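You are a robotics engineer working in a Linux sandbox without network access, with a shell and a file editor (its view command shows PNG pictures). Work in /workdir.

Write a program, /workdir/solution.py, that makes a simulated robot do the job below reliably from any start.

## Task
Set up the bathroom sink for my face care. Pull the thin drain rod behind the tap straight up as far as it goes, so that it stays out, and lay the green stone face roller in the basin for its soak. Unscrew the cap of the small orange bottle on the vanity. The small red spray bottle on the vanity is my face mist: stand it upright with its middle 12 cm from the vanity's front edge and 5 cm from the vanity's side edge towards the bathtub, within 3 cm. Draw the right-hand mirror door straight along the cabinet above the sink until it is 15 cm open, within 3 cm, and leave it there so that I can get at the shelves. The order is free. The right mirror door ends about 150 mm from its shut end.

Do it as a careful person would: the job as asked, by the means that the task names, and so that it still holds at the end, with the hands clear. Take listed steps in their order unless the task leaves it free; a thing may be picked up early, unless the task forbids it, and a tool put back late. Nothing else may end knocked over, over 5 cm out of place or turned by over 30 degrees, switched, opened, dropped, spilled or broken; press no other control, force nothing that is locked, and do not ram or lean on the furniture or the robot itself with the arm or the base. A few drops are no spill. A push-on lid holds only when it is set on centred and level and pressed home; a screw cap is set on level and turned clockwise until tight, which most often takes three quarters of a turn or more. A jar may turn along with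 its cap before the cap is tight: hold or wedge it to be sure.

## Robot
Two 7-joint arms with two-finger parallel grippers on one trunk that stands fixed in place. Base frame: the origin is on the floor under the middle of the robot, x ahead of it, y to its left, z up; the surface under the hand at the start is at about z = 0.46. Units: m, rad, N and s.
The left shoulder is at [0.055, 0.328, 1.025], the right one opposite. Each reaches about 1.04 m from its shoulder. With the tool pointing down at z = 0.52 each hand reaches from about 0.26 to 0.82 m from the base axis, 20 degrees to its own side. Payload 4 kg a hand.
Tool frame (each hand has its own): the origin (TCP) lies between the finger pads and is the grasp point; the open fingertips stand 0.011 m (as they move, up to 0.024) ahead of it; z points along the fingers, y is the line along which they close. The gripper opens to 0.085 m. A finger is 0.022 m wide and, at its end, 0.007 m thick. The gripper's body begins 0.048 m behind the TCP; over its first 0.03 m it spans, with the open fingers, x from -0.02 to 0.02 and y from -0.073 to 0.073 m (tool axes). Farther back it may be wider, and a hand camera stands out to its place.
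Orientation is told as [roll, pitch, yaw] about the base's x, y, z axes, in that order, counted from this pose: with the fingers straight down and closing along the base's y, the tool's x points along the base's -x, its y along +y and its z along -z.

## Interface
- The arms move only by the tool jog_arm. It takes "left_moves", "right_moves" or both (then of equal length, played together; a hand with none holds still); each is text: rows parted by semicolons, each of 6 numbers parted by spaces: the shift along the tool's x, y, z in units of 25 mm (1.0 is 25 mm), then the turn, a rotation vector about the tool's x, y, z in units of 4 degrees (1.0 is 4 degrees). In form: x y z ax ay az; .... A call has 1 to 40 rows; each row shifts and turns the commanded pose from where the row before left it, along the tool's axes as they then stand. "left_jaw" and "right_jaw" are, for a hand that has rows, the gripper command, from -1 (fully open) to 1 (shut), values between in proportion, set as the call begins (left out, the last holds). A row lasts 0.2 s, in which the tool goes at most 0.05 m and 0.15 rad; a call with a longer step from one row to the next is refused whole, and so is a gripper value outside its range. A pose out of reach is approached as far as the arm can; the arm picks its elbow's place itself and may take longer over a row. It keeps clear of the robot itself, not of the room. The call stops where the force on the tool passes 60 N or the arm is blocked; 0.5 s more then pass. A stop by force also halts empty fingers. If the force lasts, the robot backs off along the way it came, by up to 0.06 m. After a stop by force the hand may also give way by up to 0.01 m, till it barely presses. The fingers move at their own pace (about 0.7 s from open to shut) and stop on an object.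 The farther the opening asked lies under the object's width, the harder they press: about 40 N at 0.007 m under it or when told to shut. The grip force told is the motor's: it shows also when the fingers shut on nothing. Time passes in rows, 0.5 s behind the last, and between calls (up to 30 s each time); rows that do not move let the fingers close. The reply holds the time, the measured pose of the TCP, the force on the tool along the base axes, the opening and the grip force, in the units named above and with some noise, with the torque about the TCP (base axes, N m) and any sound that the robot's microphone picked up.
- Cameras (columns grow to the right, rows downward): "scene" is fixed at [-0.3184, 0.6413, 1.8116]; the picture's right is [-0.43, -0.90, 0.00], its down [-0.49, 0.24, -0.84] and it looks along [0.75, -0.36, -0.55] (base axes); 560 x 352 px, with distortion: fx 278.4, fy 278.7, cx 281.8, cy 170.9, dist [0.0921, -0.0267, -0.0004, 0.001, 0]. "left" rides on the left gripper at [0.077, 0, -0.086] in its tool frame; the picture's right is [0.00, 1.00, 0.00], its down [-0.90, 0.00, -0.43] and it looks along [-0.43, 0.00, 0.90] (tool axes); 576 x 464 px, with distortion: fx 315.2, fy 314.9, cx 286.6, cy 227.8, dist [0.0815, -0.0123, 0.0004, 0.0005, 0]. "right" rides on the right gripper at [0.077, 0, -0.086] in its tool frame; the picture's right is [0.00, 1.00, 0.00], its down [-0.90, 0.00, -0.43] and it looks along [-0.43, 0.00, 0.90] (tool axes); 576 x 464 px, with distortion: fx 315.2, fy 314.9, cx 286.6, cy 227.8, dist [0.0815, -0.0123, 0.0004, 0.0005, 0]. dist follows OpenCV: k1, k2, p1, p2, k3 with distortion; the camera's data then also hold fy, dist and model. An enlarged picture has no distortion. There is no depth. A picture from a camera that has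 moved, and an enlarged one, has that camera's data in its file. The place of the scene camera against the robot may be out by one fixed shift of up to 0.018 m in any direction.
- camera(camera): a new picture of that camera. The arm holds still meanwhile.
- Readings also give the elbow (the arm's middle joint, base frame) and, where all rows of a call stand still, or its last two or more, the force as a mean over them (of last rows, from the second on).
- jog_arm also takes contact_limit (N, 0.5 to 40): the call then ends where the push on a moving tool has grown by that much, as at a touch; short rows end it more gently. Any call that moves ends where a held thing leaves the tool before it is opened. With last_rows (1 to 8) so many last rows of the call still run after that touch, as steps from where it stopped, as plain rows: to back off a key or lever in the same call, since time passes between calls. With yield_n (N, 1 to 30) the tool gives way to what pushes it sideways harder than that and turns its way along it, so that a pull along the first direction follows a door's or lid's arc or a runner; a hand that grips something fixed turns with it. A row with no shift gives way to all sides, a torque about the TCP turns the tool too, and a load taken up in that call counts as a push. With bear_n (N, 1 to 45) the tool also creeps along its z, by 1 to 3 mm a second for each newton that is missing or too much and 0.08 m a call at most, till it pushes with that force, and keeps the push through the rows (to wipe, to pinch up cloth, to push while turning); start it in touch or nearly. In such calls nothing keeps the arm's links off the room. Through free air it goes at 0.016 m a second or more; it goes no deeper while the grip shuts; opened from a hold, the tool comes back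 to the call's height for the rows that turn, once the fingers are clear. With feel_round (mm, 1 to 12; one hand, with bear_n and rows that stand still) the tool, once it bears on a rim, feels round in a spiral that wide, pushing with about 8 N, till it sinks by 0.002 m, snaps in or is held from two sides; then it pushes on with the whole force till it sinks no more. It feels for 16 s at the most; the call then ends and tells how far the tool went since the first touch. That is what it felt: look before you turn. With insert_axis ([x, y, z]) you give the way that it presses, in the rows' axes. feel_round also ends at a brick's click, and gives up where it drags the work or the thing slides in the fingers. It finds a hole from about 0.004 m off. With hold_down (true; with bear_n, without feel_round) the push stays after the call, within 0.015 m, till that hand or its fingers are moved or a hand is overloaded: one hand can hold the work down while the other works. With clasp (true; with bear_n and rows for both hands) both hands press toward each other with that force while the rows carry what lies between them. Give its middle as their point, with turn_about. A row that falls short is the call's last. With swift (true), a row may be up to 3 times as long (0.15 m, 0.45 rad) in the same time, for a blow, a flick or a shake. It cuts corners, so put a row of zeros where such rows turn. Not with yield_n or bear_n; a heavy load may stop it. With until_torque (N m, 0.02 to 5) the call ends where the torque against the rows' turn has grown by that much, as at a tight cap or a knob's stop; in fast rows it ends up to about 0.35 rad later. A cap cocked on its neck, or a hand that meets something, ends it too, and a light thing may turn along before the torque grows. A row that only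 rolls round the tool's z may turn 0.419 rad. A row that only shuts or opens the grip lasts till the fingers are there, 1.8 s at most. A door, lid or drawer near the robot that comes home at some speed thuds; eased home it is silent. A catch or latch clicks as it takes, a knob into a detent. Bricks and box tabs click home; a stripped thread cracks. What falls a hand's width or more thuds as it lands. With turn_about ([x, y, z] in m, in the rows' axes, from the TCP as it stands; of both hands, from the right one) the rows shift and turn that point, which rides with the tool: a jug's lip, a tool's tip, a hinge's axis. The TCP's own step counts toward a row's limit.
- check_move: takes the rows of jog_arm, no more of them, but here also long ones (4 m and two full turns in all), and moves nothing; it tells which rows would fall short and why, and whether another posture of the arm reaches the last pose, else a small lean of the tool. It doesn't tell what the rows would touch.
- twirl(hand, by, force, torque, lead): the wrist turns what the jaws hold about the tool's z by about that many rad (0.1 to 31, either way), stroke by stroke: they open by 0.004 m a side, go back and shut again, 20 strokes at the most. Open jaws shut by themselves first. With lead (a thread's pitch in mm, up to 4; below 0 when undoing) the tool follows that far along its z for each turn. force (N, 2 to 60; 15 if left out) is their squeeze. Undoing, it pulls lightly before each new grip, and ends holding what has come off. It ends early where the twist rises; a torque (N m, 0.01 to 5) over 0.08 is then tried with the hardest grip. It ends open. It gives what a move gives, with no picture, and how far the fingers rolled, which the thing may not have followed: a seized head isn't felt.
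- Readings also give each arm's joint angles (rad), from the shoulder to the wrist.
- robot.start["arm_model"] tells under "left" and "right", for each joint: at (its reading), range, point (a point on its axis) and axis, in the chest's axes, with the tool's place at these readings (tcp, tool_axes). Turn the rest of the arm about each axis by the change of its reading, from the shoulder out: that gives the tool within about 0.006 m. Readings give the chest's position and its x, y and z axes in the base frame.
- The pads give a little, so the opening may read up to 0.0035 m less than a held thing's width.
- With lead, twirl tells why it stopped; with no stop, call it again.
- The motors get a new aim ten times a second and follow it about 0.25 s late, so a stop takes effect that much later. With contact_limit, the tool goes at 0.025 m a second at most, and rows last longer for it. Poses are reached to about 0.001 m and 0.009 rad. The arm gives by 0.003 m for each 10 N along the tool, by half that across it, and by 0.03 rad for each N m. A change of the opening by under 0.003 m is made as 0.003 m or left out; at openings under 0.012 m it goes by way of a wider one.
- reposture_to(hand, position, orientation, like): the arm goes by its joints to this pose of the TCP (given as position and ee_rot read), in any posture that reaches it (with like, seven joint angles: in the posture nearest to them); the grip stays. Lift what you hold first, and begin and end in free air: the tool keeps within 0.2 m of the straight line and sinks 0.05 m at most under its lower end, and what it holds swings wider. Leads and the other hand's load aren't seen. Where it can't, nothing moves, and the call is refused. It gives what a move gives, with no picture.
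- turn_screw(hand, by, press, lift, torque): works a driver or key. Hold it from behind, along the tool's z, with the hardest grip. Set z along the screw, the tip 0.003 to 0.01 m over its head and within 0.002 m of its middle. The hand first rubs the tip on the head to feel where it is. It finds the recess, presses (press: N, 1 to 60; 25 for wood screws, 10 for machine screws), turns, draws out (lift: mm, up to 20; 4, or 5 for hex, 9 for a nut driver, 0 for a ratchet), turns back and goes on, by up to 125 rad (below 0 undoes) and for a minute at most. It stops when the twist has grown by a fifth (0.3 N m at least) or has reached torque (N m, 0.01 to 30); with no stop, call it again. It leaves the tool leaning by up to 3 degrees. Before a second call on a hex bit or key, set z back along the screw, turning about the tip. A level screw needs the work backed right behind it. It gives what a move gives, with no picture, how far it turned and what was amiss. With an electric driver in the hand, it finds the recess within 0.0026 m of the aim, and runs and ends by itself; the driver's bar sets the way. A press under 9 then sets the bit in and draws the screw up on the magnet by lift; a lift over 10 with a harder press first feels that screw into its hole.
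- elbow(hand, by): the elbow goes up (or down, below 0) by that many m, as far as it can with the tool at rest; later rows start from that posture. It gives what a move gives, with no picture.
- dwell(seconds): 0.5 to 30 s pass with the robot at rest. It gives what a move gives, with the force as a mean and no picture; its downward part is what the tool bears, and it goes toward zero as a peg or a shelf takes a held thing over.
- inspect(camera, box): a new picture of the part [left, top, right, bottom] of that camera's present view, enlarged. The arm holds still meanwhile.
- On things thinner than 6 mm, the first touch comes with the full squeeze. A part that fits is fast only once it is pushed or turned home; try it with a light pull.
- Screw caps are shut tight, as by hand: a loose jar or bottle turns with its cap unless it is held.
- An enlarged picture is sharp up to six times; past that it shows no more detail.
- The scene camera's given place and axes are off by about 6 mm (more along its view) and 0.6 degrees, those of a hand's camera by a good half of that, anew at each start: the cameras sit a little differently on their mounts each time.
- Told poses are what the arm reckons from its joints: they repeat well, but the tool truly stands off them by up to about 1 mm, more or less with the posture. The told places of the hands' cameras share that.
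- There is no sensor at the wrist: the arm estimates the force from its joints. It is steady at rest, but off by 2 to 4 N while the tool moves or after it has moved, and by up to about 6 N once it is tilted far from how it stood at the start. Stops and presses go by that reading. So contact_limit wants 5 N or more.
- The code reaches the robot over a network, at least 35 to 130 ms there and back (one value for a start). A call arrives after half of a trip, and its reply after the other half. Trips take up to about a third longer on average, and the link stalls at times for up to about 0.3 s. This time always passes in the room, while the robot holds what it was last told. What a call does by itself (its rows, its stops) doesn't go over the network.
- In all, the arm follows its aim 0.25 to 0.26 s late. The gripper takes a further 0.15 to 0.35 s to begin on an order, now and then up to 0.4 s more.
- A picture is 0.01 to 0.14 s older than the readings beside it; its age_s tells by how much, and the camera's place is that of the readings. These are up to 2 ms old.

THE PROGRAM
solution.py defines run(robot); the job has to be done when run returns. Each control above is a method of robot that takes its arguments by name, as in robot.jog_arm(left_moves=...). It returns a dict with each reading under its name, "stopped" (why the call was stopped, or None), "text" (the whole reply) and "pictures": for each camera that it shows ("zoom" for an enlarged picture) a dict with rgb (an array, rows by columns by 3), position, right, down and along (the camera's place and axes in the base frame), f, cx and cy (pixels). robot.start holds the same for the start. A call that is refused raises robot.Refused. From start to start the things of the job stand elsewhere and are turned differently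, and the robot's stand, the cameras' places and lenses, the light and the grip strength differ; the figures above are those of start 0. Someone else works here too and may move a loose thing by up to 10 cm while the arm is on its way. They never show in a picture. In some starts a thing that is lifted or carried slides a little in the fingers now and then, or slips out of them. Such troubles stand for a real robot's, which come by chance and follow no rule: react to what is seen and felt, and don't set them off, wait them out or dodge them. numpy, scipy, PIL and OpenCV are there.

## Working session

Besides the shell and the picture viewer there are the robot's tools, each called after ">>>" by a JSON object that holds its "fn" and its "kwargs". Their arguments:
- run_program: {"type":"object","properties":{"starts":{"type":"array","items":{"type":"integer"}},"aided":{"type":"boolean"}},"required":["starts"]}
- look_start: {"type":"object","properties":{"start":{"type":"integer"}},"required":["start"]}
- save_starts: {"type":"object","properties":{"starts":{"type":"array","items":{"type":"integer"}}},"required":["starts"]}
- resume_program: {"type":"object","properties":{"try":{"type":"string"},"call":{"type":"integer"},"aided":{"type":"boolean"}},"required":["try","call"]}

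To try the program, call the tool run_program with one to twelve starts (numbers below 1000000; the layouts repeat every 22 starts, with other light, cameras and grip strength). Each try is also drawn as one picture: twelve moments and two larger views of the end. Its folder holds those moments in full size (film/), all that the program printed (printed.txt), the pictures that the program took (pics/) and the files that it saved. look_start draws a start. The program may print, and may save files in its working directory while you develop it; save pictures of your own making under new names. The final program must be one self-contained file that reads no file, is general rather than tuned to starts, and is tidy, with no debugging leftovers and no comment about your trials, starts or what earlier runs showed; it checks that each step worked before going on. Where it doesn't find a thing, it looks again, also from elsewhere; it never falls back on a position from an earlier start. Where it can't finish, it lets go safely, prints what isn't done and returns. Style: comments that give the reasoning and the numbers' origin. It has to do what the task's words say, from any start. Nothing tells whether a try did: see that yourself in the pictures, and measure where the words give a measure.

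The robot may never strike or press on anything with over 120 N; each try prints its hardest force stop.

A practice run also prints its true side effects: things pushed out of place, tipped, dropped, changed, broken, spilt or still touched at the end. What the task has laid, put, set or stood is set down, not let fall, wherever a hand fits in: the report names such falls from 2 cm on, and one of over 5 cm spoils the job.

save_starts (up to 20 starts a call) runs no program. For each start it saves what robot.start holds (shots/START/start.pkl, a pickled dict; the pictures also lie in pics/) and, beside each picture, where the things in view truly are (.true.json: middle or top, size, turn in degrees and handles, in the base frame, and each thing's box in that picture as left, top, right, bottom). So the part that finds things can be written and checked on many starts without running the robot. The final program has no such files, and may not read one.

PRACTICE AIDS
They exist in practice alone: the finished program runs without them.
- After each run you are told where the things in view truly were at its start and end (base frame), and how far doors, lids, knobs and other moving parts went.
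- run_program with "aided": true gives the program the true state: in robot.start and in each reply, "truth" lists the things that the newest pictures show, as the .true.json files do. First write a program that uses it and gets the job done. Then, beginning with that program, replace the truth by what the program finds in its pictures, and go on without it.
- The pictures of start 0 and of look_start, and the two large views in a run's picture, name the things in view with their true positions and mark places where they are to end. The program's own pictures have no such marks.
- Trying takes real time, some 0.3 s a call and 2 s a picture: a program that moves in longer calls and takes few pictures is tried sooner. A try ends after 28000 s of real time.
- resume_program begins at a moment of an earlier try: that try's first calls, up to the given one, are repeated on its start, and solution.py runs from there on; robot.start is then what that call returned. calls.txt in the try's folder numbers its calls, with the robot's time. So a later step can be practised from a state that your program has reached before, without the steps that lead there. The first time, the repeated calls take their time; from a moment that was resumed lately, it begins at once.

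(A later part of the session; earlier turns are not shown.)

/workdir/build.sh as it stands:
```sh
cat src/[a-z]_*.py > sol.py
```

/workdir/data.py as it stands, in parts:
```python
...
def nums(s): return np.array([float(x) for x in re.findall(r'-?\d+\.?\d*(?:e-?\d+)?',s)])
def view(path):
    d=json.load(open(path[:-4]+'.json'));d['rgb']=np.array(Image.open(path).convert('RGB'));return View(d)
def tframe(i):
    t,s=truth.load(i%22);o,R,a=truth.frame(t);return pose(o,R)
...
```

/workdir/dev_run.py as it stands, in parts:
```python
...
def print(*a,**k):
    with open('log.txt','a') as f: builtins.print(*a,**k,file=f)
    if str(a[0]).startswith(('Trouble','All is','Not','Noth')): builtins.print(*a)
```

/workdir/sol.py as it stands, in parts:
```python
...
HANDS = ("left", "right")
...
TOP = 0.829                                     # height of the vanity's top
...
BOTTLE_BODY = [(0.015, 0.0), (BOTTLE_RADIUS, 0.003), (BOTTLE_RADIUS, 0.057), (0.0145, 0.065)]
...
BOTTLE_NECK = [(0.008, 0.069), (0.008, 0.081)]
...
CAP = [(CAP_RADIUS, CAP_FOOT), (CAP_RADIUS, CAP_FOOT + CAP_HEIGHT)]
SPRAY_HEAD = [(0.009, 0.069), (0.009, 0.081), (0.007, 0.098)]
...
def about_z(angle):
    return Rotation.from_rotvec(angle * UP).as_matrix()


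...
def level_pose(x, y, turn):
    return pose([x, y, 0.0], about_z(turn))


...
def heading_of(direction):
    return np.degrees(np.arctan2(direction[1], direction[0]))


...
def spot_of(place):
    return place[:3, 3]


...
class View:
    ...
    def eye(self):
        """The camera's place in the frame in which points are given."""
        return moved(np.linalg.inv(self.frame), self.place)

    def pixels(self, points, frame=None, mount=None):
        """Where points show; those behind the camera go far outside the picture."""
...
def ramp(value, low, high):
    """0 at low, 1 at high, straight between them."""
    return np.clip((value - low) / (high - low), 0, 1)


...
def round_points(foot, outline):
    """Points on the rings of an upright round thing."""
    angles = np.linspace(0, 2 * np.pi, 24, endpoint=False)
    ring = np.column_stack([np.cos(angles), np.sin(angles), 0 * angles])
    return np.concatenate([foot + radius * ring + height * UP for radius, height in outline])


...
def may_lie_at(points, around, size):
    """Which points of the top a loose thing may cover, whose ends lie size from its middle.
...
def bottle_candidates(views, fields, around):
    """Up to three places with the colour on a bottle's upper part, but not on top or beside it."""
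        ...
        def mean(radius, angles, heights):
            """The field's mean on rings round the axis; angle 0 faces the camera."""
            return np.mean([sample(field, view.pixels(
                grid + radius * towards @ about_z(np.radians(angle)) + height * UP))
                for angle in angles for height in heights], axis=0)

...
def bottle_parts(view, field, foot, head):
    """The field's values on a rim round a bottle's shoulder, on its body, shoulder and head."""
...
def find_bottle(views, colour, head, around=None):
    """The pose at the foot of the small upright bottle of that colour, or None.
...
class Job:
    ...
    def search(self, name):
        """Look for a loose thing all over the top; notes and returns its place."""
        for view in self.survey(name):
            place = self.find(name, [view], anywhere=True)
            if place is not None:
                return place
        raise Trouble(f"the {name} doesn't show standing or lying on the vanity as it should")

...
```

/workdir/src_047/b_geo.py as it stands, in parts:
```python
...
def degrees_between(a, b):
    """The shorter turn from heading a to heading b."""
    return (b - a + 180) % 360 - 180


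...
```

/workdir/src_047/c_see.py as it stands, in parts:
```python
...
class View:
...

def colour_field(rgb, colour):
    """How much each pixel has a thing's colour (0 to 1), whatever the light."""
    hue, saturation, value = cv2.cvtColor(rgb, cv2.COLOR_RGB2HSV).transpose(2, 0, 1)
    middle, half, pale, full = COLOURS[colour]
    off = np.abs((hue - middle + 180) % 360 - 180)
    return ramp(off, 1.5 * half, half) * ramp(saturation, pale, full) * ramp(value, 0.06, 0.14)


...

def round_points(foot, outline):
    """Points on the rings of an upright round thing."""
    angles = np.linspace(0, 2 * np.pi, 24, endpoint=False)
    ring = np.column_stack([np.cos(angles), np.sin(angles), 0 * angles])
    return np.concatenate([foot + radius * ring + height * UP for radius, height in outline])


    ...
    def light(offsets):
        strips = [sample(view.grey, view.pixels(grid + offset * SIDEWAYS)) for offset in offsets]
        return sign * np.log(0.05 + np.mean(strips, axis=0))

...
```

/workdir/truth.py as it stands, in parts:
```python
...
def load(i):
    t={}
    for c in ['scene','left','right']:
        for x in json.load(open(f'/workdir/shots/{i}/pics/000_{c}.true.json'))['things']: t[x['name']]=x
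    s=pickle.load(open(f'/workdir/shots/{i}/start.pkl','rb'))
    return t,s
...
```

```bash
cd /workdir; for s in 111 119 122 123 125; do echo == $s; cat runs/047_start$s/printed.txt | head -20; ls runs/047_start$s/pics | grep png | tr '\n' ' '; echo; done; cat mont.py; cat runs/047_start111/pics/$(ls runs/047_start111/pics | grep json | sed -n 5p)
```

```text
== 111
Trouble with the orange bottle: the gel isn't found twice in the same place.
Trouble with the orange bottle: the gel isn't found twice in the same place.
Trouble with the orange bottle: the gel isn't found twice in the same place.
Trouble with the orange bottle: the gel doesn't show standing or lying on the vanity as it should.
Not done: the orange bottle.
000_left.png 000_right.png 000_scene.png 008_left.png 010_left.png 013_left.png 019_left.png 056_left.png 068_left.png 074_left.png 077_left.png 079_left.png 081_left.png 083_left.png 092_left.png 100_left.png 102_left.png 104_left.png 106_left.png 109_left.png 126_left.png 135_left.png 137_left.png 140_left.png 142_left.png 144_left.png 154_left.png 160_left.png 162_left.png 164_left.png 168_left.png 170_left.png 175_left.png 180_left.png 185_left.png 190_left.png 194_left.png 200_left.png 204_left.png 210_left.png 214_left.png 219_left.png 225_left.png 229_left.png 235_left.png 239_left.png 244_left.png 248_left.png 254_left.png 258_left.png 263_left.png 268_left.png 273_left.png 278_left.png 283_left.png 288_left.png 292_left.png 298_left.png 302_left.png 307_left.png 311_left.png 317_left.png 321_left.png 326_left.png 331_left.png 336_left.png 341_left.png 345_left.png 350_left.png 355_left.png 360_left.png 364_left.png 369_left.png 372_left.png 375_left.png 377_left.png 380_left.png 382_left.png 390_left.png 392_left.png 
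== 119
Trouble with the orange bottle: the cap still shows on the bottle.
Trouble with the orange bottle: the gel isn't found twice in the same place.
Trouble with the orange bottle: the gel doesn't show standing or lying on the vanity as it should.
Trouble with the orange bottle: the gel doesn't show standing or lying on the vanity as it should.
Not done: the orange bottle.
000_left.png 000_right.png 000_scene.png 006_left.png 009_left.png 011_left.png 016_left.png 051_left.png 064_left.png 070_left.png 073_left.png 075_left.png 077_left.png 079_left.png 097_left.png 107_left.png 109_left.png 112_left.png 114_left.png 116_left.png 126_left.png 132_left.png 137_left.png 139_left.png 141_left.png 143_left.png 146_left.png 156_left.png 160_left.png 167_right.png 169_right.png 172_right.png 174_right.png 176_right.png 189_left.png 281_left.png 293_left.png 296_left.png 302_left.png 310_right.png 318_left.png 328_right.png 339_left.png 342_left.png 349_right.png 358_left.png 361_left.png 372_right.png 381_left.png 390_right.png 401_left.png 406_left.png 416_right.png 427_left.png 436_right.png 447_left.png 449_left.png 451_left.png 453_left.png 456_left.png 460_left.png 465_left.png 473_right.png 483_left.png 485_left.png 487_left.png 489_left.png 492_left.png 495_left.png 500_left.png 502_left.png 
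== 122
Trouble with the face mist: the mist isn't found twice in the same place.
Trouble with the orange bottle: the cap still shows on the bottle.
Trouble with the orange bottle: the gel isn't found twice in the same place.
Trouble with the orange bottle: the gel isn't found twice in the same place.
Trouble with the orange bottle: the gel isn't found twice in the same place.
Not done: the orange bottle.
000_left.png 000_right.png 000_scene.png 008_left.png 010_left.png 013_left.png 019_left.png 057_left.png 070_left.png 074_left.png 077_left.png 079_left.png 081_left.png 083_left.png 098_left.png 107_left.png 109_left.png 117_left.png 122_left.png 127_left.png 130_left.png 132_left.png 137_left.png 142_left.png 145_left.png 147_left.png 152_left.png 157_left.png 159_left.png 162_left.png 166_left.png 172_left.png 181_left.png 186_left.png 188_left.png 191_left.png 195_left.png 201_left.png 205_left.png 210_left.png 213_left.png 215_left.png 223_left.png 225_left.png 227_left.png 229_left.png 231_left.png 241_left.png 245_left.png 250_left.png 252_left.png 254_left.png 256_left.png 258_left.png 263_left.png 268_left.png 270_left.png 272_left.png 274_left.png 276_left.png 286_left.png 291_left.png 301_right.png 303_right.png 305_right.png 307_right.png 309_right.png 317_left.png 383_left.png 397_left.png 400_left.png 405_left.png 416_right.png 427_left.png 435_right.png 445_left.png 455_right.png 464_left.png 476_right.png 488_left.png 499_right.png 509_left.png 514_left.png 524_right.png 534_left.png 545_right.png 554_left.png 562_right.png 573_left.png 581_right.png 592_left.png 601_right.png 613_left.png 618_left.png 628_right.png 638_left.png 645_right.png 655_left.png 666_right.png 675_left.png 683_right.png 694_left.png 703_right.png 714_left.png 719_left.png 721_left.png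 
== 123
Trouble with the orange bottle: the orange bottle doesn't show standing on the vanity.
Trouble with the orange bottle: the orange bottle doesn't show standing on the vanity.
Trouble with the orange bottle: the orange bottle doesn't show standing on the vanity.
Trouble with the orange bottle: the orange bottle doesn't show standing on the vanity.
Not done: the orange bottle.
000_left.png 000_right.png 000_scene.png 005_left.png 009_left.png 012_left.png 024_left.png 060_left.png 073_left.png 078_left.png 081_left.png 083_left.png 085_left.png 087_left.png 104_left.png 113_left.png 115_left.png 117_left.png 119_left.png 122_left.png 132_left.png 138_left.png 144_left.png 146_left.png 148_left.png 151_left.png 153_left.png 163_right.png 241_left.png 255_left.png 257_left.png 260_left.png 262_left.png 265_left.png 267_left.png 272_left.png 275_left.png 277_left.png 280_left.png 282_left.png 284_left.png 290_left.png 292_left.png 294_left.png 296_left.png 299_left.png 301_left.png 307_left.png 309_left.png 311_left.png 314_left.png 318_left.png 321_left.png 325_left.png 327_left.png 
== 125
Trouble with the face roller: the left hand ended 196 mm off its aim (stopped in row 8 (left hand): the held thing left the tool; the commanded pose is now the measured one).
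Trouble with the orange bottle: the cap still shows on the bottle.
Trouble with the orange bottle: the gel isn't found twice in the same place.
Trouble with the orange bottle: the gel isn't found twice in the same place.
Trouble with the orange bottle: the gel isn't found twice in the same place.
Not done: the orange bottle.
000_left.png 000_right.png 000_scene.png 006_left.png 009_left.png 011_left.png 016_left.png 053_left.png 066_left.png 071_left.png 074_left.png 076_left.png 078_left.png 080_left.png 097_left.png 101_left.png 103_left.png 108_left.png 110_left.png 113_left.png 115_left.png 117_left.png 132_left.png 137_left.png 139_left.png 141_left.png 143_left.png 145_left.png 156_left.png 160_left.png 165_left.png 167_left.png 169_left.png 171_left.png 173_left.png 179_left.png 184_left.png 186_left.png 188_left.png 190_left.png 192_left.png 202_left.png 208_left.png 216_right.png 218_right.png 220_right.png 222_right.png 224_right.png 232_left.png 317_left.png 329_left.png 331_left.png 337_left.png 347_right.png 358_left.png 365_right.png 373_left.png 381_right.png 391_left.png 399_right.png 412_left.png 420_right.png 429_left.png 434_left.png 442_right.png 451_left.png 460_right.png 473_left.png 482_right.png 496_left.png 504_right.png 518_left.png 527_right.png 538_left.png 543_left.png 557_right.png 566_left.png 575_right.png 587_left.png 594_right.png 608_left.png 617_right.png 628_left.png 636_right.png 647_left.png 652_left.png 654_left.png 
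import sys
from PIL import Image
def mont(out,files,cols=2,scale=1):
    ims=[Image.open(f).convert('RGB') for f in files]
    ims=[i.resize((int(i.width*scale),int(i.height*scale)),Image.LANCZOS) if scale!=1 else i for i in ims]
    w=max(i.width for i in ims);h=max(i.height for i in ims)
    M=Image.new('RGB',(w*min(cols,len(ims)),h*((len(ims)+cols-1)//cols)))
    for k,im in enumerate(ims): M.paste(im,((k%cols)*w,(k//cols)*h))
    M.save(out)
if __name__=='__main__': mont('/workdir/v/m.png',sys.argv[3:],int(sys.argv[1]),float(sys.argv[2]))
{"position": [0.5827, 0.3868, 1.2891], "right": [0.7082, -0.706, -0.0022], "down": [-0.706, -0.7082, -0.0026], "along": [0.0002, 0.0034, -1.0], "f": 315.2, "cx": 286.6, "cy": 227.8, "fy": 314.9, "dist": [0.0815, -0.0123, 0.0004, 0.0005, 0], "model": "radial", "age_s": 0.034}
```

```bash
cd /workdir; P=runs/047_start111/pics; python3 mont.py 3 0.85 $P/008_left.png $P/160_left.png $P/162_left.png $P/164_left.png $P/168_left.png $P/170_left.png; cp v/m.png v/a.png; python3 mont.py 3 0.85 runs/047_start119/pics/293_left.png runs/047_start119/pics/296_left.png runs/047_start122/pics/397_left.png runs/047_start125/pics/329_left.png runs/047_start123/pics/255_left.png runs/047_start123/pics/257_left.png; sed -n 155,185p runs/047_start111/calls.txt | cut -c1-150
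```

```text
155 250.5 s camera
156 251.3 s jog_arm
157 253.8 s reposture_to
158 255.7 s jog_arm
159 256.7 s jog_arm
160 256.7 s camera
161 260.1 s reposture_to
162 261.4 s jog_arm
163 262.4 s jog_arm
164 262.4 s camera
165 263.3 s jog_arm
166 265.7 s reposture_to
167 267.7 s jog_arm
168 268.6 s jog_arm
169 268.7 s camera
170 272.8 s reposture_to
171 274.8 s jog_arm
172 275.7 s jog_arm
173 275.8 s camera
174 276.6 s jog_arm
175 279.1 s reposture_to
176 281.2 s jog_arm
177 282.2 s jog_arm
178 282.3 s camera
179 286.2 s reposture_to
180 287.4 s jog_arm
181 288.3 s jog_arm
182 288.4 s camera
183 289.3 s jog_arm
184 290.9 s reposture_to
185 292.2 s jog_arm
```

View /workdir/v/a.png

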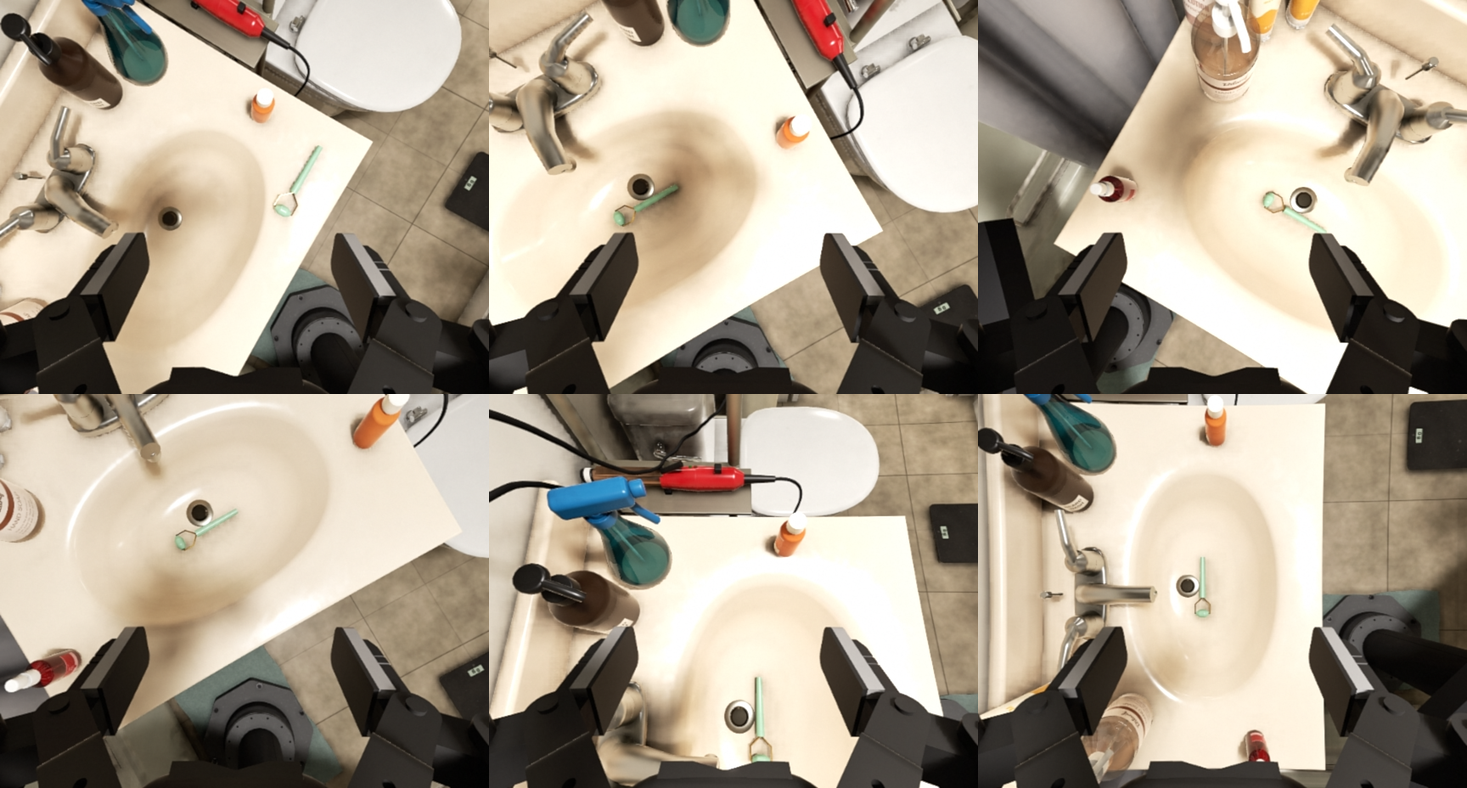

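View /workdir/v/m.png

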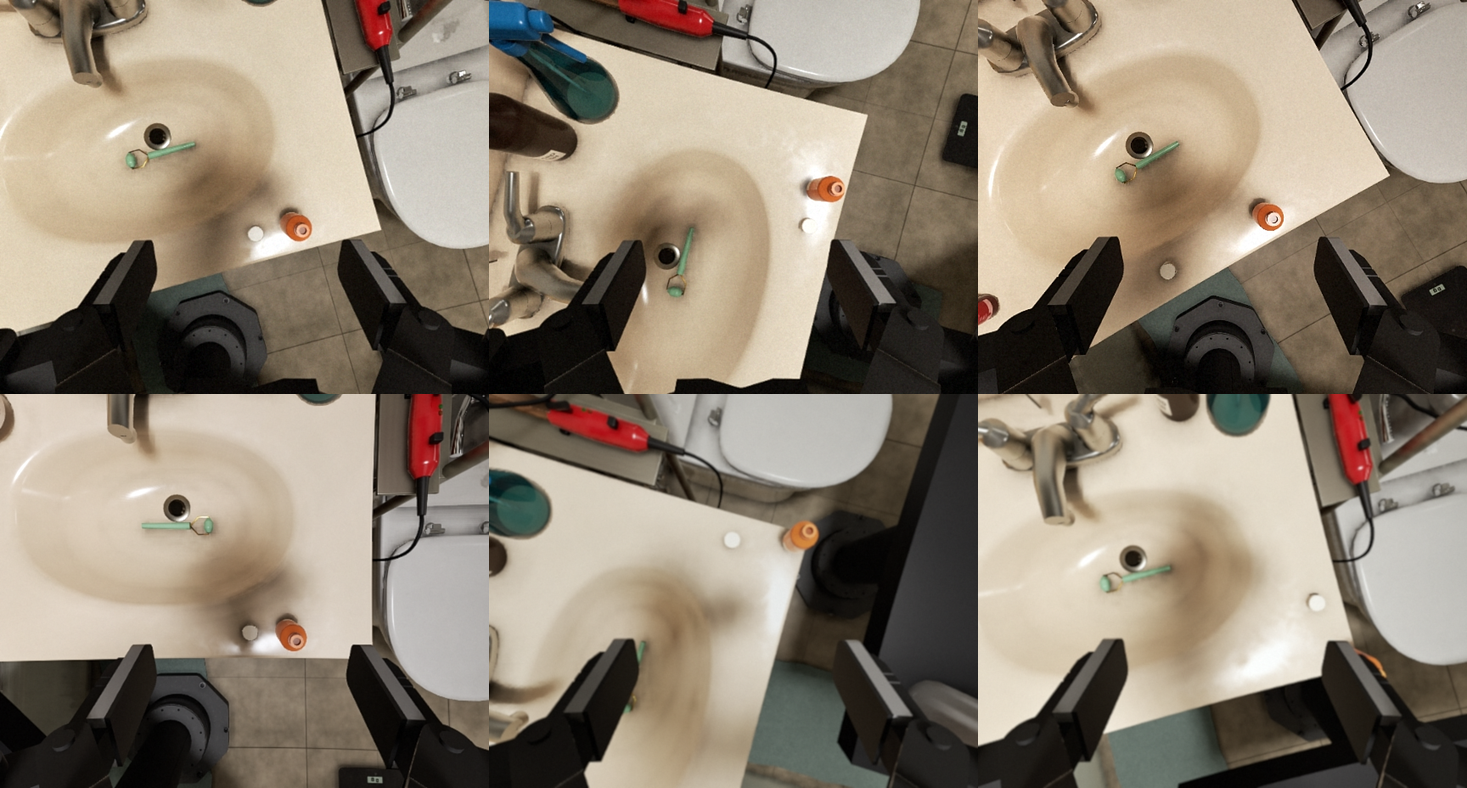

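```bash
cd /workdir; sh build.sh; cat > t_47.py <<'E'
import glob,sys,re
import sol,data
from sol import *
np.set_printoptions(precision=3,suppress=True,linewidth=200)
sol.DEBUG=2
s=int(sys.argv[1]);colour=sys.argv[2];head={'cap':CAP,'neck':BOTTLE_NECK,'spray':SPRAY_HEAD}[sys.argv[3]];lo,hi=int(sys.argv[4]),int(sys.argv[5])
F=data.tframe(s)
for p in sorted(glob.glob(f'runs/047_start{s}/pics/*.png')):
    k=int(p.split('/')[-1][:3])
    if not lo<=k<=hi: continue
    V=data.view(p);V.frame=F
    print(p[-13:],'eye',V.eye)
    b=find_bottle([V],colour,head)
    print('      ->',None if b is None else spot_of(b))
E
python3 t_47.py 111 orange cap 1 13; python3 t_47.py 111 orange cap 154 215
```

```text
/008_left.png eye [-0.088 -0.131  1.29 ]
   bottle orange [-0.047 -0.264  0.829] [0.01 0.26 0.57 0.02]
      -> None
/010_left.png eye [-0.059  0.129  1.289]
      -> None
/013_left.png eye [-0.049 -0.001  1.189]
      -> None
/154_left.png eye [-0.113  0.274  1.08 ]
      -> None
/160_left.png eye [-0.076 -0.151  1.23 ]
   bottle orange [-0.046 -0.262  0.829] [0.02 0.21 0.48 0.  ]
   bottle orange [-0.035 -0.263  0.829] [0.   0.3  0.26 0.06]
      -> None
/162_left.png eye [-0.046  0.149  1.23 ]
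      -> None
/164_left.png eye [-0.146 -0.001  1.23 ]
   bottle orange [-0.047 -0.261  0.829] [0.   0.77 0.57 0.01]
      -> None
/168_left.png eye [ 0.034 -0.097  1.215]
   bottle orange [-0.047 -0.265  0.829] [0.   0.57 0.74 0.02]
      -> [-0.047 -0.265  0.829]
/170_left.png eye [-0.056 -0.001  1.31 ]
   bottle orange [-0.049 -0.264  0.829] [0.   0.65 0.69 0.02]
   bottle orange [-0.041 -0.262  0.829] [0.13 0.6  0.51 0.11]
      -> [-0.049 -0.264  0.829]
/175_left.png eye [-0.048 -0.22   1.084]
   bottle orange [-0.047 -0.265  0.829] [0.01 0.05 0.55 0.  ]
   bottle orange [-0.023 -0.253  0.829] [0.1  0.04 0.22 0.02]
      -> None
/180_left.png eye [-0.032 -0.08   1.216]
   bottle orange [-0.048 -0.265  0.829] [0.   0.63 0.65 0.01]
   bottle orange [-0.041 -0.265  0.829] [0.06 0.6  0.49 0.09]
      -> [-0.048 -0.265  0.829]
/185_left.png eye [-0.048 -0.22   1.084]
   bottle orange [-0.047 -0.265  0.829] [0.02 0.05 0.55 0.  ]
   bottle orange [-0.023 -0.255  0.829] [0.09 0.05 0.21 0.04]
      -> None
/190_left.png eye [-0.031 -0.08   1.216]
   bottle orange [-0.048 -0.265  0.829] [0.   0.59 0.64 0.02]
   bottle orange [-0.041 -0.266  0.829] [0.04 0.6  0.46 0.07]
      -> [-0.048 -0.265  0.829]
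/194_left.png eye [-0.048 -0.219  1.085]
   bottle orange [-0.047 -0.265  0.829] [0.02 0.05 0.54 0.  ]
   bottle orange [-0.022 -0.256  0.829] [0.08 0.07 0.22 0.02]
      -> None
/200_left.png eye [-0.032 -0.08   1.216]
   bottle orange [-0.048 -0.265  0.829] [0.   0.61 0.64 0.02]
   bottle orange [-0.041 -0.265  0.829] [0.05 0.59 0.47 0.09]
      -> [-0.048 -0.265  0.829]
/204_left.png eye [-0.048 -0.22   1.085]
   bottle orange [-0.047 -0.265  0.829] [0.01 0.05 0.54 0.  ]
   bottle orange [-0.021 -0.26   0.829] [0.04 0.13 0.2  0.01]
      -> None
/210_left.png eye [-0.032 -0.08   1.215]
   bottle orange [-0.048 -0.265  0.829] [0.   0.61 0.62 0.01]
   bottle orange [-0.041 -0.266  0.829] [0.03 0.59 0.46 0.07]
      -> [-0.048 -0.265  0.829]
/214_left.png eye [-0.048 -0.22   1.085]
   bottle orange [-0.047 -0.265  0.829] [0.01 0.05 0.52 0.01]
   bottle orange [-0.022 -0.256  0.829] [0.07 0.08 0.22 0.03]
      -> None
```

```bash
cd /workdir; python3 t_47.py 122 red spray 100 225
```

```text
/107_left.png eye [-0.103  0.245  0.986]
   bottle red [0.048 0.279 0.829] [0.01 0.72 0.6  0.  ]
   bottle red [0.048 0.279 0.829] [0.01 0.72 0.6  0.  ]
   bottle red [0.069 0.283 0.829] [0.04 0.83 0.17 0.  ]
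      -> [0.048 0.279 0.829]
/109_left.png eye [-0.104  0.238  0.945]
   bottle red [0.046 0.279 0.829] [0.05 0.72 0.54 0.  ]
   bottle red [0.046 0.278 0.829] [0.06 0.72 0.54 0.  ]
   bottle red [0.03  0.275 0.829] [0.08 0.53 0.54 0.1 ]
      -> None
/117_left.png eye [0.037 0.195 1.229]
   bottle red [0.054 0.284 0.829] [0.   0.09 0.8  0.02]
   bottle red [0.032 0.288 0.829] [0.03 0.15 0.23 0.05]
   bottle red [0.076 0.274 0.829] [0.09 0.08 0.22 0.04]
      -> [0.054 0.284 0.829]
/122_left.png eye [0.054 0.281 1.08 ]
   bottle red [0.054 0.283 0.829] [0.01  nan 0.57 0.01]
   bottle red [0.042 0.262 0.829] [0.1  0.16 0.25 0.02]
   bottle red [0.03  0.278 0.829] [0.08 0.21 0.22 0.02]
      -> None
/127_left.png eye [0.036 0.196 1.23 ]
   bottle red [0.054 0.283 0.829] [0.   0.17 0.46 0.  ]
   bottle red [0.045 0.283 0.829] [0.04 0.21 0.24 0.21]
      -> None
/130_left.png eye [-0.078 -0.153  1.229]
      -> None
/132_left.png eye [-0.049  0.147  1.229]
   bottle red [0.054 0.283 0.829] [0.01 0.36 0.84 0.  ]
   bottle red [0.046 0.288 0.829] [0.24 0.38 0.38 0.16]
   bottle red [0.061 0.278 0.829] [0.25 0.35 0.4  0.16]
      -> [0.054 0.283 0.829]
/137_left.png eye [0.053 0.281 1.08 ]
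   bottle red [0.053 0.283 0.829] [0.01  nan 0.47 0.01]
   bottle red [0.038 0.265 0.829] [0.09 0.2  0.22 0.02]
   bottle red [0.031 0.278 0.829] [0.07 0.08 0.2  0.03]
      -> None
/142_left.png eye [0.037 0.196 1.23 ]
   bottle red [0.054 0.284 0.829] [0.   0.18 0.5  0.01]
      -> None
/145_left.png eye [-0.077 -0.153  1.229]
      -> None
/147_left.png eye [-0.048  0.147  1.23 ]
   bottle red [0.054 0.284 0.829] [0.   0.36 0.84 0.  ]
   bottle red [0.06  0.278 0.829] [0.24 0.33 0.39 0.18]
   bottle red [0.038 0.275 0.829] [0.19 0.07 0.43 0.49]
      -> [0.054 0.284 0.829]
/152_left.png eye [0.054 0.283 1.08 ]
   bottle red [0.053 0.283 0.829] [0.01  nan 0.5  0.02]
   bottle red [0.042 0.262 0.829] [0.09 0.19 0.24 0.02]
   bottle red [0.03  0.276 0.829] [0.07 0.24 0.21 0.02]
      -> None
/157_left.png eye [0.036 0.197 1.229]
   bottle red [0.054 0.283 0.829] [0.   0.17 0.46 0.01]
   bottle red [0.045 0.282 0.829] [0.04 0.19 0.26 0.22]
      -> None
/159_left.png eye [-0.078 -0.153  1.229]
      -> None
/162_left.png eye [-0.048  0.147  1.229]
   bottle red [0.054 0.283 0.829] [0.   0.37 0.8  0.  ]
   bottle red [0.062 0.279 0.829] [0.21 0.36 0.39 0.13]
   bottle red [0.046 0.287 0.829] [0.24 0.37 0.36 0.16]
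      -> [0.054 0.283 0.829]
/166_left.png eye [0.054 0.281 1.079]
   bottle red [0.053 0.283 0.829] [0.01  nan 0.54 0.02]
   bottle red [0.043 0.262 0.829] [0.1  0.18 0.24 0.03]
   bottle red [0.029 0.281 0.829] [0.08 0.25 0.21 0.01]
      -> None
/172_left.png eye [0.036 0.196 1.23 ]
   bottle red [0.053 0.284 0.829] [0.   0.04 0.79 0.02]
   bottle red [0.031 0.286 0.829] [0.08 0.1  0.23 0.04]
   bottle red [0.074 0.277 0.829] [0.08 0.08 0.21 0.07]
      -> [0.053 0.284 0.829]
/181_left.png eye [0.054 0.282 1.08 ]
   bottle red [0.053 0.283 0.829] [0.01  nan 0.5  0.03]
   bottle red [0.045 0.262 0.829] [0.09 0.1  0.24 0.05]
   bottle red [0.031 0.276 0.829] [0.07 0.17 0.22 0.03]
      -> None
/186_left.png eye [0.036 0.197 1.229]
   bottle red [0.054 0.283 0.829] [0.   0.16 0.41 0.01]
   bottle red [0.041 0.274 0.829] [0.11 0.04 0.19 0.25]
      -> None
/188_left.png eye [-0.077 -0.154  1.229]
      -> None
/191_left.png eye [-0.048  0.147  1.229]
   bottle red [0.055 0.284 0.829] [0.01 0.34 0.85 0.  ]
   bottle red [0.061 0.278 0.829] [0.25 0.32 0.42 0.18]
      -> [0.055 0.284 0.829]
/195_left.png eye [0.056 0.283 1.079]
   bottle red [0.053 0.283 0.829] [0.01  nan 0.58 0.03]
   bottle red [0.044 0.262 0.829] [0.1  0.23 0.25 0.03]
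   bottle red [0.039 0.263 0.829] [0.1  0.24 0.24 0.01]
      -> None
/201_left.png eye [0.037 0.197 1.23 ]
   bottle red [0.053 0.284 0.829] [0.   0.04 0.79 0.02]
   bottle red [0.031 0.288 0.829] [0.06 0.12 0.24 0.02]
   bottle red [0.074 0.273 0.829] [0.11 0.03 0.22 0.05]
      -> [0.053 0.284 0.829]
/205_left.png eye [0.054 0.282 1.08 ]
   bottle red [0.053 0.283 0.829] [0.01  nan 0.52 0.02]
   bottle red [0.045 0.261 0.829] [0.09 0.15 0.24 0.02]
   bottle red [0.03  0.28  0.829] [0.08 0.19 0.21 0.02]
      -> None
/210_left.png eye [0.037 0.196 1.23 ]
   bottle red [0.054 0.283 0.829] [0.   0.19 0.51 0.  ]
   bottle red [0.032 0.283 0.829] [0.1  0.1  0.18 0.07]
      -> None
/213_left.png eye [-0.077 -0.154  1.229]
      -> None
/215_left.png eye [-0.047  0.147  1.229]
   bottle red [0.054 0.284 0.829] [0.01 0.36 0.83 0.  ]
   bottle red [0.062 0.279 0.829] [0.22 0.34 0.39 0.14]
   bottle red [0.046 0.288 0.829] [0.22 0.36 0.37 0.16]
      -> [0.054 0.284 0.829]
/223_left.png eye [-0.086  0.282  1.014]
   bottle red [0.049 0.281 0.829] [0.01 0.67 0.8  0.01]
   bottle red [0.046 0.291 0.829] [0.27 0.39 0.57 0.17]
   bottle red [0.045 0.275 0.829] [0.36 0.54 0.66 0.09]
      -> [0.049 0.281 0.829]
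/225_left.png eye [-0.085  0.28   0.986]
   bottle red [0.043 0.281 0.829] [0.02 0.59 0.75 0.07]
   bottle red [0.056 0.281 0.829] [0.05 0.84 0.44 0.  ]
   bottle red [0.043 0.285 0.829] [0.02 0.53 0.73 0.11]
      -> [0.043 0.281 0.829]
```

```bash
cd /workdir; cat > t_crop.py <<'E'
import sys,sol,data
from sol import *
from PIL import Image
def crop(s,k,xy,run='047'):
    import glob
    p=glob.glob(f'runs/{run}_start{s}/pics/{k:03d}_*.png')[0]
    V=data.view(p);V.frame=data.tframe(s);px=V.pixels(round_points(np.r_[xy,TOP],BOTTLE_BODY+SPRAY_HEAD));c=px.mean(0).clip(0,[575,463]).astype(int)
    h=int(min(max(25,np.ptp(px,axis=0).max()*0.7),200))
    im=np.array(Image.open(p).convert('RGB'))
    im=cv2.copyMakeBorder(im,h,h,h,h,0)[c[1]:c[1]+2*h,c[0]:c[0]+2*h];im=cv2.resize(im,(220,220),interpolation=cv2.INTER_CUBIC)
    cv2.putText(im,f'{s} {k}',(2,12),0,0.4,(0,0,255));return im
if __name__=='__main__':
    L=[crop(111,k,(-.047,-.264)) for k in (8,160,164,168,175,180)]+[crop(122,k,(.054,.283)) for k in (107,109,117,122,127,132)]
    L+=[crop(119,293,(-.205,-.06)),crop(119,296,(-.205,-.06)),crop(122,397,(-.205,-.06)),crop(125,329,(-.205,-.06)),crop(123,255,(-.2,-.28)),crop(123,260,(-.2,-.28))]
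    Image.fromarray(np.vstack([np.hstack(L[k:k+6]) for k in range(0,len(L),6)])).save('v/m.png')
E
python3 t_crop.py
```

```text
(no output)
```

View /workdir/v/m.png

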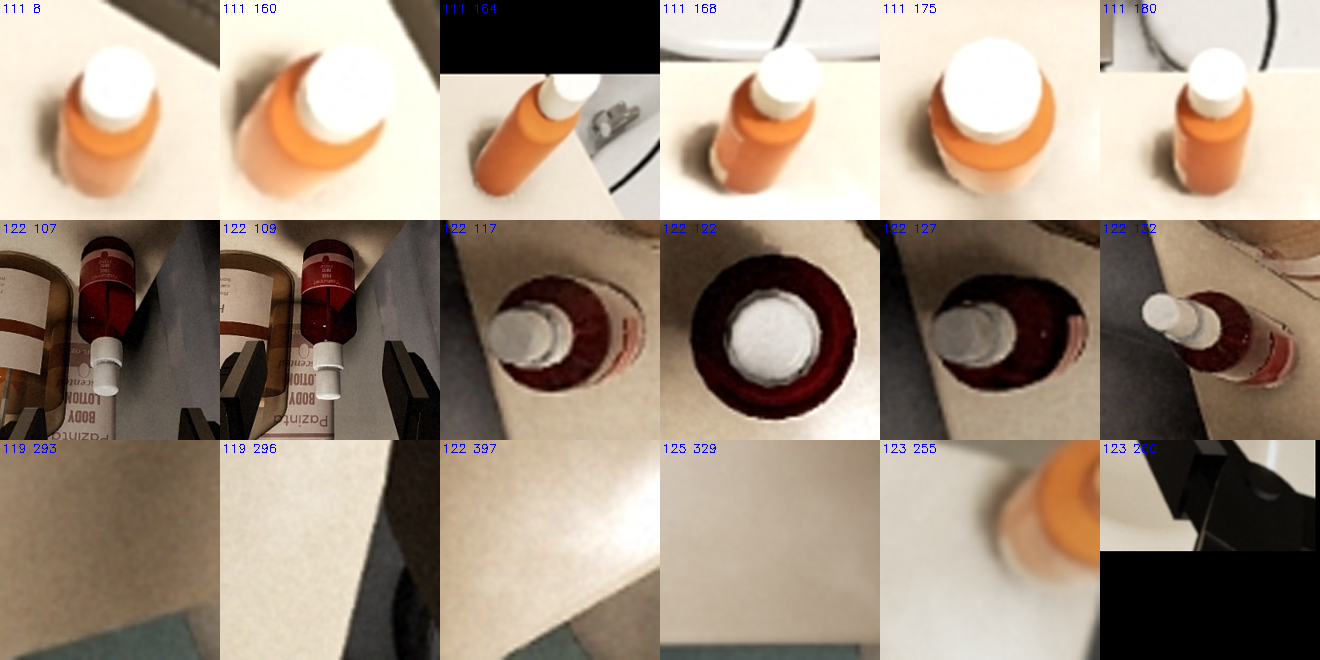

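```bash
cd /workdir
cat > t_set.py <<'E'
"""label run pictures by consensus of a lenient finder -> v/set_K.pkl"""
import glob,sys,re,os,pickle
import sol,data,truth
from sol import *
from data import nums
def field(rgb,colour):
    hue,s,v=cv2.cvtColor(rgb,cv2.COLOR_RGB2HSV).transpose(2,0,1)
    middle,half,pale,full={"orange":(21,10,0.45,0.65),"red":(0,12,0.3,0.55)}[colour]
    off=np.abs((hue-middle+180)%360-180)
    return ramp(off,half+4,half)*ramp(s,pale,full)*ramp(v,0.02,0.06)
def cands(V,colour,head):
    f=field(V.rgb,colour);out=[]
    def gain(foot):
        _,body,shoulder,top=bottle_parts(V,f,foot,head)
        return 0.5*(body-0.15).sum()+(shoulder-0.5).sum()
    for foot in bottle_candidates([V],[f],None):
        sight=about_z(np.radians(heading_of(foot-V.eye)));steps=np.array(list(product((0,-1.5,1.5),(0,-1,1),(0,))))@sight.T
        for size in 2*[0.004]+2*[0.002]+[0.001]: foot=max(foot+size*steps,key=gain)
        out.append((foot,[p.mean() if len(p)>10 else np.nan for p in bottle_parts(V,f,foot,head)]))
    return out
def frames(run):
    i=int(re.search(r'start(\d+)',run).group(1));pics=sorted(p for p in glob.glob(run+'/pics/*.png') if '/000_' not in p and 'scene' not in p)
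    mounts={h:np.zeros(6) for h in HANDS};F=data.tframe(i)
    if os.path.exists(run+'/log.txt'):
        v=[l for l in open(run+'/log.txt') if l.startswith('vanity')]
        if not v: return None,None,[]
        n=nums(v[0]);F=level_pose(*n[:3]);mounts[re.search(r'_(left|right)\.',pics[0]).group(1)]=n[3:9]
    return F,mounts,pics
if __name__=='__main__':
    runs=sorted(glob.glob('runs/03[789]_start*')+glob.glob('runs/04[57]_start*'))[int(sys.argv[1])::2];out=[]
    for run in runs:
        F,mounts,pics=frames(run);seen=set()
        for p in pics:
            V=data.view(p);V.frame=F;V.mount=mounts[re.search(r'_(left|right)\.',p).group(1)]
            key=tuple((V.eye/0.015).round())+tuple((V.axes[:,0]*5).round())
            if V.eye[2]>1.36 and V.axes[2,2]>-0.5 or (len(pics)>62 and key in seen): continue
            seen.add(key)
            out.append(dict(run=run,path=p,F=F,mount=V.mount,orange=cands(V,'orange',CAP),red=cands(V,'red',SPRAY_HEAD)))
    pickle.dump(out,open(f'v/set_{sys.argv[1]}.pkl','wb'));print(len(out))
E
export OMP_NUM_THREADS=1; time (python3 t_set.py 0 & python3 t_set.py 1; wait)
```

```text
725
773
real	2m26.672s
user	4m9.032s
sys	0m20.876s
```

```bash
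cd /workdir; ls -la v/set_*.pkl; cat truth.py | head -30
```

```text
-rw-r--r-- 1 agent agent 312076 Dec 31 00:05 v/set_0.pkl
-rw-r--r-- 1 agent agent 321041 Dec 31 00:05 v/set_1.pkl
import json,pickle,numpy as np
def load(i):
    t={}
    for c in ['scene','left','right']:
        for x in json.load(open(f'/workdir/shots/{i}/pics/000_{c}.true.json'))['things']: t[x['name']]=x
    s=pickle.load(open(f'/workdir/shots/{i}/start.pkl','rb'))
    return t,s
def frame(t):
    a=np.radians(t['bathroom sink']['yaw']); o=np.array(t['bathroom sink']['top']); o[2]=0
    R=np.array([[np.cos(a),-np.sin(a),0],[np.sin(a),np.cos(a),0],[0,0,1]])
    return o,R,a
```

```bash
cd /workdir; cat > t_lab.py <<'E'
import pickle,re,collections,numpy as np,sol,data
from sol import *
from PIL import Image
S=pickle.load(open('v/set_0.pkl','rb'))+pickle.load(open('v/set_1.pkl','rb'))
runs=collections.defaultdict(list)
for e in S: runs[e['run']].append(e)
for run,E in runs.items():
    for colour in ('orange','red'):
        C=[(k,f,np.nan_to_num(p[2]-p[0])) for k,e in enumerate(E) for f,p in e[colour]]
        good=[(k,f) for k,f,m in C if m>0.62 and may_lie_at(f[None],None,0.0)[0]]
        spots=[]
        for k,f in good:
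            near=[(j,g) for j,g in good if np.linalg.norm(g-f)<0.009]
            if len({j for j,g in near})>=2: spots.append(np.median([g for j,g in near],axis=0))
        uniq=[]
        for s in spots:
            if all(np.linalg.norm(s-u)>0.012 for u in uniq): uniq.append(s)
        for e in E: e[colour+'_spots']=uniq
        print(run[5:],colour,' '.join(f'({u[0]:.3f},{u[1]:.3f})' for u in uniq),end=' | ' if colour=='orange' else '\n')
pickle.dump(S,open('v/set.pkl','wb'))
E
python3 t_lab.py | sed 's/0\././g'
```

```text
037_start13 orange (-.223,-.296) | 037_start13 red (.047,.285) (-.118,.272)
037_start5 orange (-.041,-.287) (-.201,-.190) | 037_start5 red (.049,.287) (-.119,.274)
038_start74 orange (-.107,-.265) (-.110,-.280) | 038_start74 red (.050,.284) (-.119,.273)
038_start78 orange (-.060,-.260) (-.199,-.130) | 038_start78 red (.050,.284) (-.119,.274)
038_start82 orange (-.112,-.228) | 038_start82 red (.051,.286) (-.120,.273)
038_start85 orange (-.083,-.234) | 038_start85 red (.049,.282) (-.119,.275)
039_start101 orange (-.222,-.296) | 039_start101 red (.050,.285) (-.119,.272)
039_start105 orange (-.059,-.298) | 039_start105 red (.053,.283) (-.122,.272)
039_start88 orange (-.048,-.275) | 039_start88 red (.050,.283) (-.122,.273)
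039_start90 orange (-.084,-.272) | 039_start90 red (.049,.282) (-.118,.275)
039_start92 orange (-.103,-.246) | 039_start92 red (.051,.284) (-.123,.274)
039_start94 orange (-.096,-.232) | 039_start94 red (.049,.283) (-.119,.273)
045_start102 orange (-.042,-.254) (-.059,-.282) (-.199,-.188) (-.206,-.200) | 045_start102 red (.052,.284) (-.122,.274)
045_start21 orange (-.118,-.304) | 045_start21 red (.049,.283) (-.118,.273)
047_start111 orange (-.046,-.264) | 047_start111 red (.054,.284) (-.112,.270)
047_start119 orange (-.066,-.268) (-.198,-.187) (-.186,-.197) | 047_start119 red (.050,.286) (-.119,.277)
047_start121 orange (-.034,-.293) (-.139,-.248) (-.144,-.269) (-.146,-.283) | 047_start121 red (.052,.282) (-.114,.275)
047_start123 orange (-.221,-.296) (-.229,-.306) | 047_start123 red (.050,.280) (-.117,.270)
047_start125 orange (-.079,-.288) (-.203,-.195) | 047_start125 red (.045,.281) (-.122,.269)
047_start130 orange (-.079,-.273) | 047_start130 red (.054,.284) (-.114,.272)
037_start21 orange (-.118,-.302) | 037_start21 red (.050,.283) (-.120,.274)
037_start7 orange (-.049,-.299) (-.199,-.132) | 037_start7 red (.049,.286) (-.120,.272)
038_start76 orange (-.031,-.287) (-.199,-.129) | 038_start76 red (.049,.283) (-.119,.272)
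038_start81 orange (-.075,-.286) (-.199,-.191) | 038_start81 red (.048,.286) (-.120,.274)
038_start84 orange (-.090,-.247) (-.089,-.260) | 038_start84 red (.047,.286) (-.119,.273)
038_start87 orange (-.118,-.303) | 038_start87 red (.050,.285) (-.118,.274)
039_start89 orange (-.052,-.262) (-.202,-.131) | 039_start89 red (.047,.283) (-.119,.273)
039_start91 orange (-.095,-.272) | 039_start91 red (.047,.283) (-.112,.274)
039_start93 orange (-.044,-.290) (-.199,-.188) (-.205,-.211) (-.224,-.284) (-.217,-.258) (-.044,-.307) | 039_start93 red (.046,.285) (-.116,.273)
039_start95 orange (-.050,-.301) (-.049,-.285) (-.200,-.135) (-.205,-.178) | 039_start95 red (.048,.283) (-.120,.273)
045_start108 orange (-.078,-.273) | 045_start108 red (.049,.282) (-.120,.276)
045_start89 orange (-.052,-.261) (-.200,-.130) | 045_start89 red (.047,.283) (-.118,.272)
047_start114 orange (-.099,-.244) | 047_start114 red (.059,.282) (-.109,.280)
047_start120 orange (-.024,-.288) (-.194,-.134) | 047_start120 red (.054,.284) (-.113,.265)
047_start122 orange (-.059,-.263) (-.196,-.134) | 047_start122 red (.050,.281) (-.112,.271)
047_start124 orange (-.040,-.251) (-.047,-.261) (-.061,-.284) (-.201,-.194) (-.208,-.205) | 047_start124 red (.049,.282) (-.117,.268)
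047_start128 orange (-.089,-.249) | 047_start128 red (.049,.282) (-.118,.277)
047_start131 orange (-.120,-.301) | 047_start131 red (.053,.279) (-.115,.277)
```

```bash
cd /workdir; cat > t_lab2.py <<'E'
import pickle,re,collections,numpy as np,sol,data
from sol import *
from PIL import Image
S=pickle.load(open('v/set.pkl','rb'))
runs=collections.defaultdict(list)
for e in S: runs[e['run']].append(e)
# primary spots: those most often the best candidate of a picture
for run,E in runs.items():
    for colour in ('orange','red'):
        best=[max(e[colour],key=lambda c:np.nan_to_num(c[1][2]-c[1][0])+0.3*np.nan_to_num(c[1][1])) for e in E if e[colour]]
        spots=E[0][colour+'_spots'];n=[sum(np.linalg.norm(b[0]-s)<0.009 for b in best) for s in spots];keep=[]
        for k in np.argsort(n)[::-1]:
            if n[k]>=1 and all(np.linalg.norm(spots[k]-u)>0.035 for u in keep): keep.append(spots[k])
        for e in E:
            e[colour+'_spots']=keep
            c=[(f,p) for f,p in e[colour] if any(np.linalg.norm(f-s)<0.01 for s in keep)]
            e[colour+'_true']=max(c,key=lambda c:np.nan_to_num(c[1][2]-c[1][0]))[0] if c else None
pickle.dump(S,open('v/set2.pkl','wb'))
rows={'orange':[],'red':[]}
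for e in S:
    V=data.view(e['path']);V.frame=e['F'];V.mount=e['mount'];H=cv2.cvtColor(V.rgb,cv2.COLOR_RGB2HSV)
    for colour,head in (('orange',CAP),('red',SPRAY_HEAD)):
        f=e[colour+'_true']
        if f is None: continue
        hsv=[bottle_parts(V,(H[...,k]+180)%360-180 if k==0 else H[...,k],f,head)[2] for k in range(3)]
        if len(hsv[0])>20: rows[colour].append([np.percentile(x,q) for x in hsv for q in (20,50,80)])
np.set_printoptions(precision=2,suppress=True,linewidth=200)
for c,r in rows.items():
    print(c,len(r),'columns: hue 20/50/80, sat, val');print(np.percentile(r,[0,1,5,50,95,99,100],axis=0))
E
python3 t_lab2.py
```

```text
orange 736 columns: hue 20/50/80, sat, val
[[ 2.32  8.12 16.83  0.05  0.06  0.48  0.05  0.08  0.1 ]
 [13.25 16.54 17.64  0.38  0.6   0.71  0.09  0.12  0.29]
 [16.53 17.51 18.27  0.53  0.71  0.74  0.25  0.37  0.46]
 [19.25 21.22 22.58  0.71  0.78  0.81  0.59  0.74  0.78]
 [22.21 25.26 27.43  0.8   0.87  0.9   0.81  0.91  0.94]
 [24.31 27.16 29.97  0.83  0.9   0.93  0.86  0.96  0.99]
 [26.1  29.36 42.94  0.85  0.9   0.95  0.94  0.98  1.  ]]
red 504 columns: hue 20/50/80, sat, val
[[-1.51 -0.21  1.08  0.27  0.42  0.67  0.03  0.04  0.07]
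 [-1.3  -0.04  1.82  0.37  0.58  0.73  0.04  0.09  0.14]
 [-0.74  0.24  3.63  0.41  0.66  0.77  0.08  0.14  0.2 ]
 [ 1.55  4.18 10.42  0.61  0.78  0.86  0.18  0.24  0.31]
 [ 4.31  9.3  18.36  0.8   0.91  0.96  0.29  0.37  0.44]
 [ 4.96 12.6  26.36  0.9   0.95  0.98  0.37  0.45  0.54]
 [ 6.57 22.39 35.19  0.9   0.96  0.98  0.42  0.52  0.6 ]]
```

```bash
cd /workdir; python3 - <<'E'
import re
p='src/c_see.py';s=open(p).read()
old=s[s.index('def colour_field'):s.index('def round_points')]
new='''# The hues of a colour in degrees, from and to; the saturation from which it counts, and fully.
# Glare turns the orange yellowish, and in shadow the red is nearly black.
COLOURS = {"orange": (15, 30, 0.42, 0.62), "red": (-9, 12, 0.3, 0.55),
           "green": (95, 189, 0.07, 0.17)}


def colour_field(rgb, colour):
    """How much each pixel has a thing's colour (0 to 1), whatever the light."""
    hue, saturation, value = cv2.cvtColor(rgb, cv2.COLOR_RGB2HSV).transpose(2, 0, 1)
    low, high, pale, full = COLOURS[colour]
    off = np.abs(degrees_between((low + high) / 2, hue)) - (high - low) / 2
    return ramp(off, 4, 0) * ramp(saturation, pale, full) * ramp(value, 0.02, 0.06)


'''
open(p,'w').write(s.replace(old,new))
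E
grep -n "def degrees_between" -A4 src/b_geo.py; sh build.sh
cat > t_marg.py <<'E'
"""margins of the bottle finder on the labelled set: python3 t_marg.py 0|1 -> v/marg_K.pkl"""
import pickle,re,sys,glob,io,contextlib,numpy as np,sol,data
from sol import *
S=pickle.load(open('v/set2.pkl','rb'))[int(sys.argv[1])::2];sol.DEBUG=2;out=[]
def bare_from(run):
    n=sorted(int(p.split('/')[-1][:3]) for p in glob.glob(run+'/pics/*.png'));g=[b for a,b in zip(n,n[1:]) if b-a>55]
    return g[-1] if g else 10**6
for e in S:
    V=data.view(e['path']);V.frame=e['F'];V.mount=e['mount'];e['bare']=int(e['path'].split('/')[-1][:3])>=bare_from(e['run'])
    for tag,colour,head in (('cap','orange',CAP),('neck','orange',BOTTLE_NECK),('mist','red',SPRAY_HEAD)):
        if tag=='neck' and not e['bare'] and e['orange_true'] is None: e[tag]=[];continue
        b=io.StringIO()
        with contextlib.redirect_stdout(b): find_bottle([V],colour,head)
        e[tag]=[np.array([float(x) for x in re.findall(r'nan|-?\d+\.?\d*',l)]) for l in b.getvalue().split('\n') if l.strip()]
    out.append(e)
pickle.dump(out,open(f'v/marg_{sys.argv[1]}.pkl','wb'))
E
export OMP_NUM_THREADS=1; time (python3 t_marg.py 0 & python3 t_marg.py 1; wait)
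```

```text
28:def degrees_between(a, b):
29-    """The shorter turn from heading a to heading b."""
30-    return (b - a + 180) % 360 - 180
31-
32-
real	3m21.411s
user	6m9.357s
sys	0m24.105s
```

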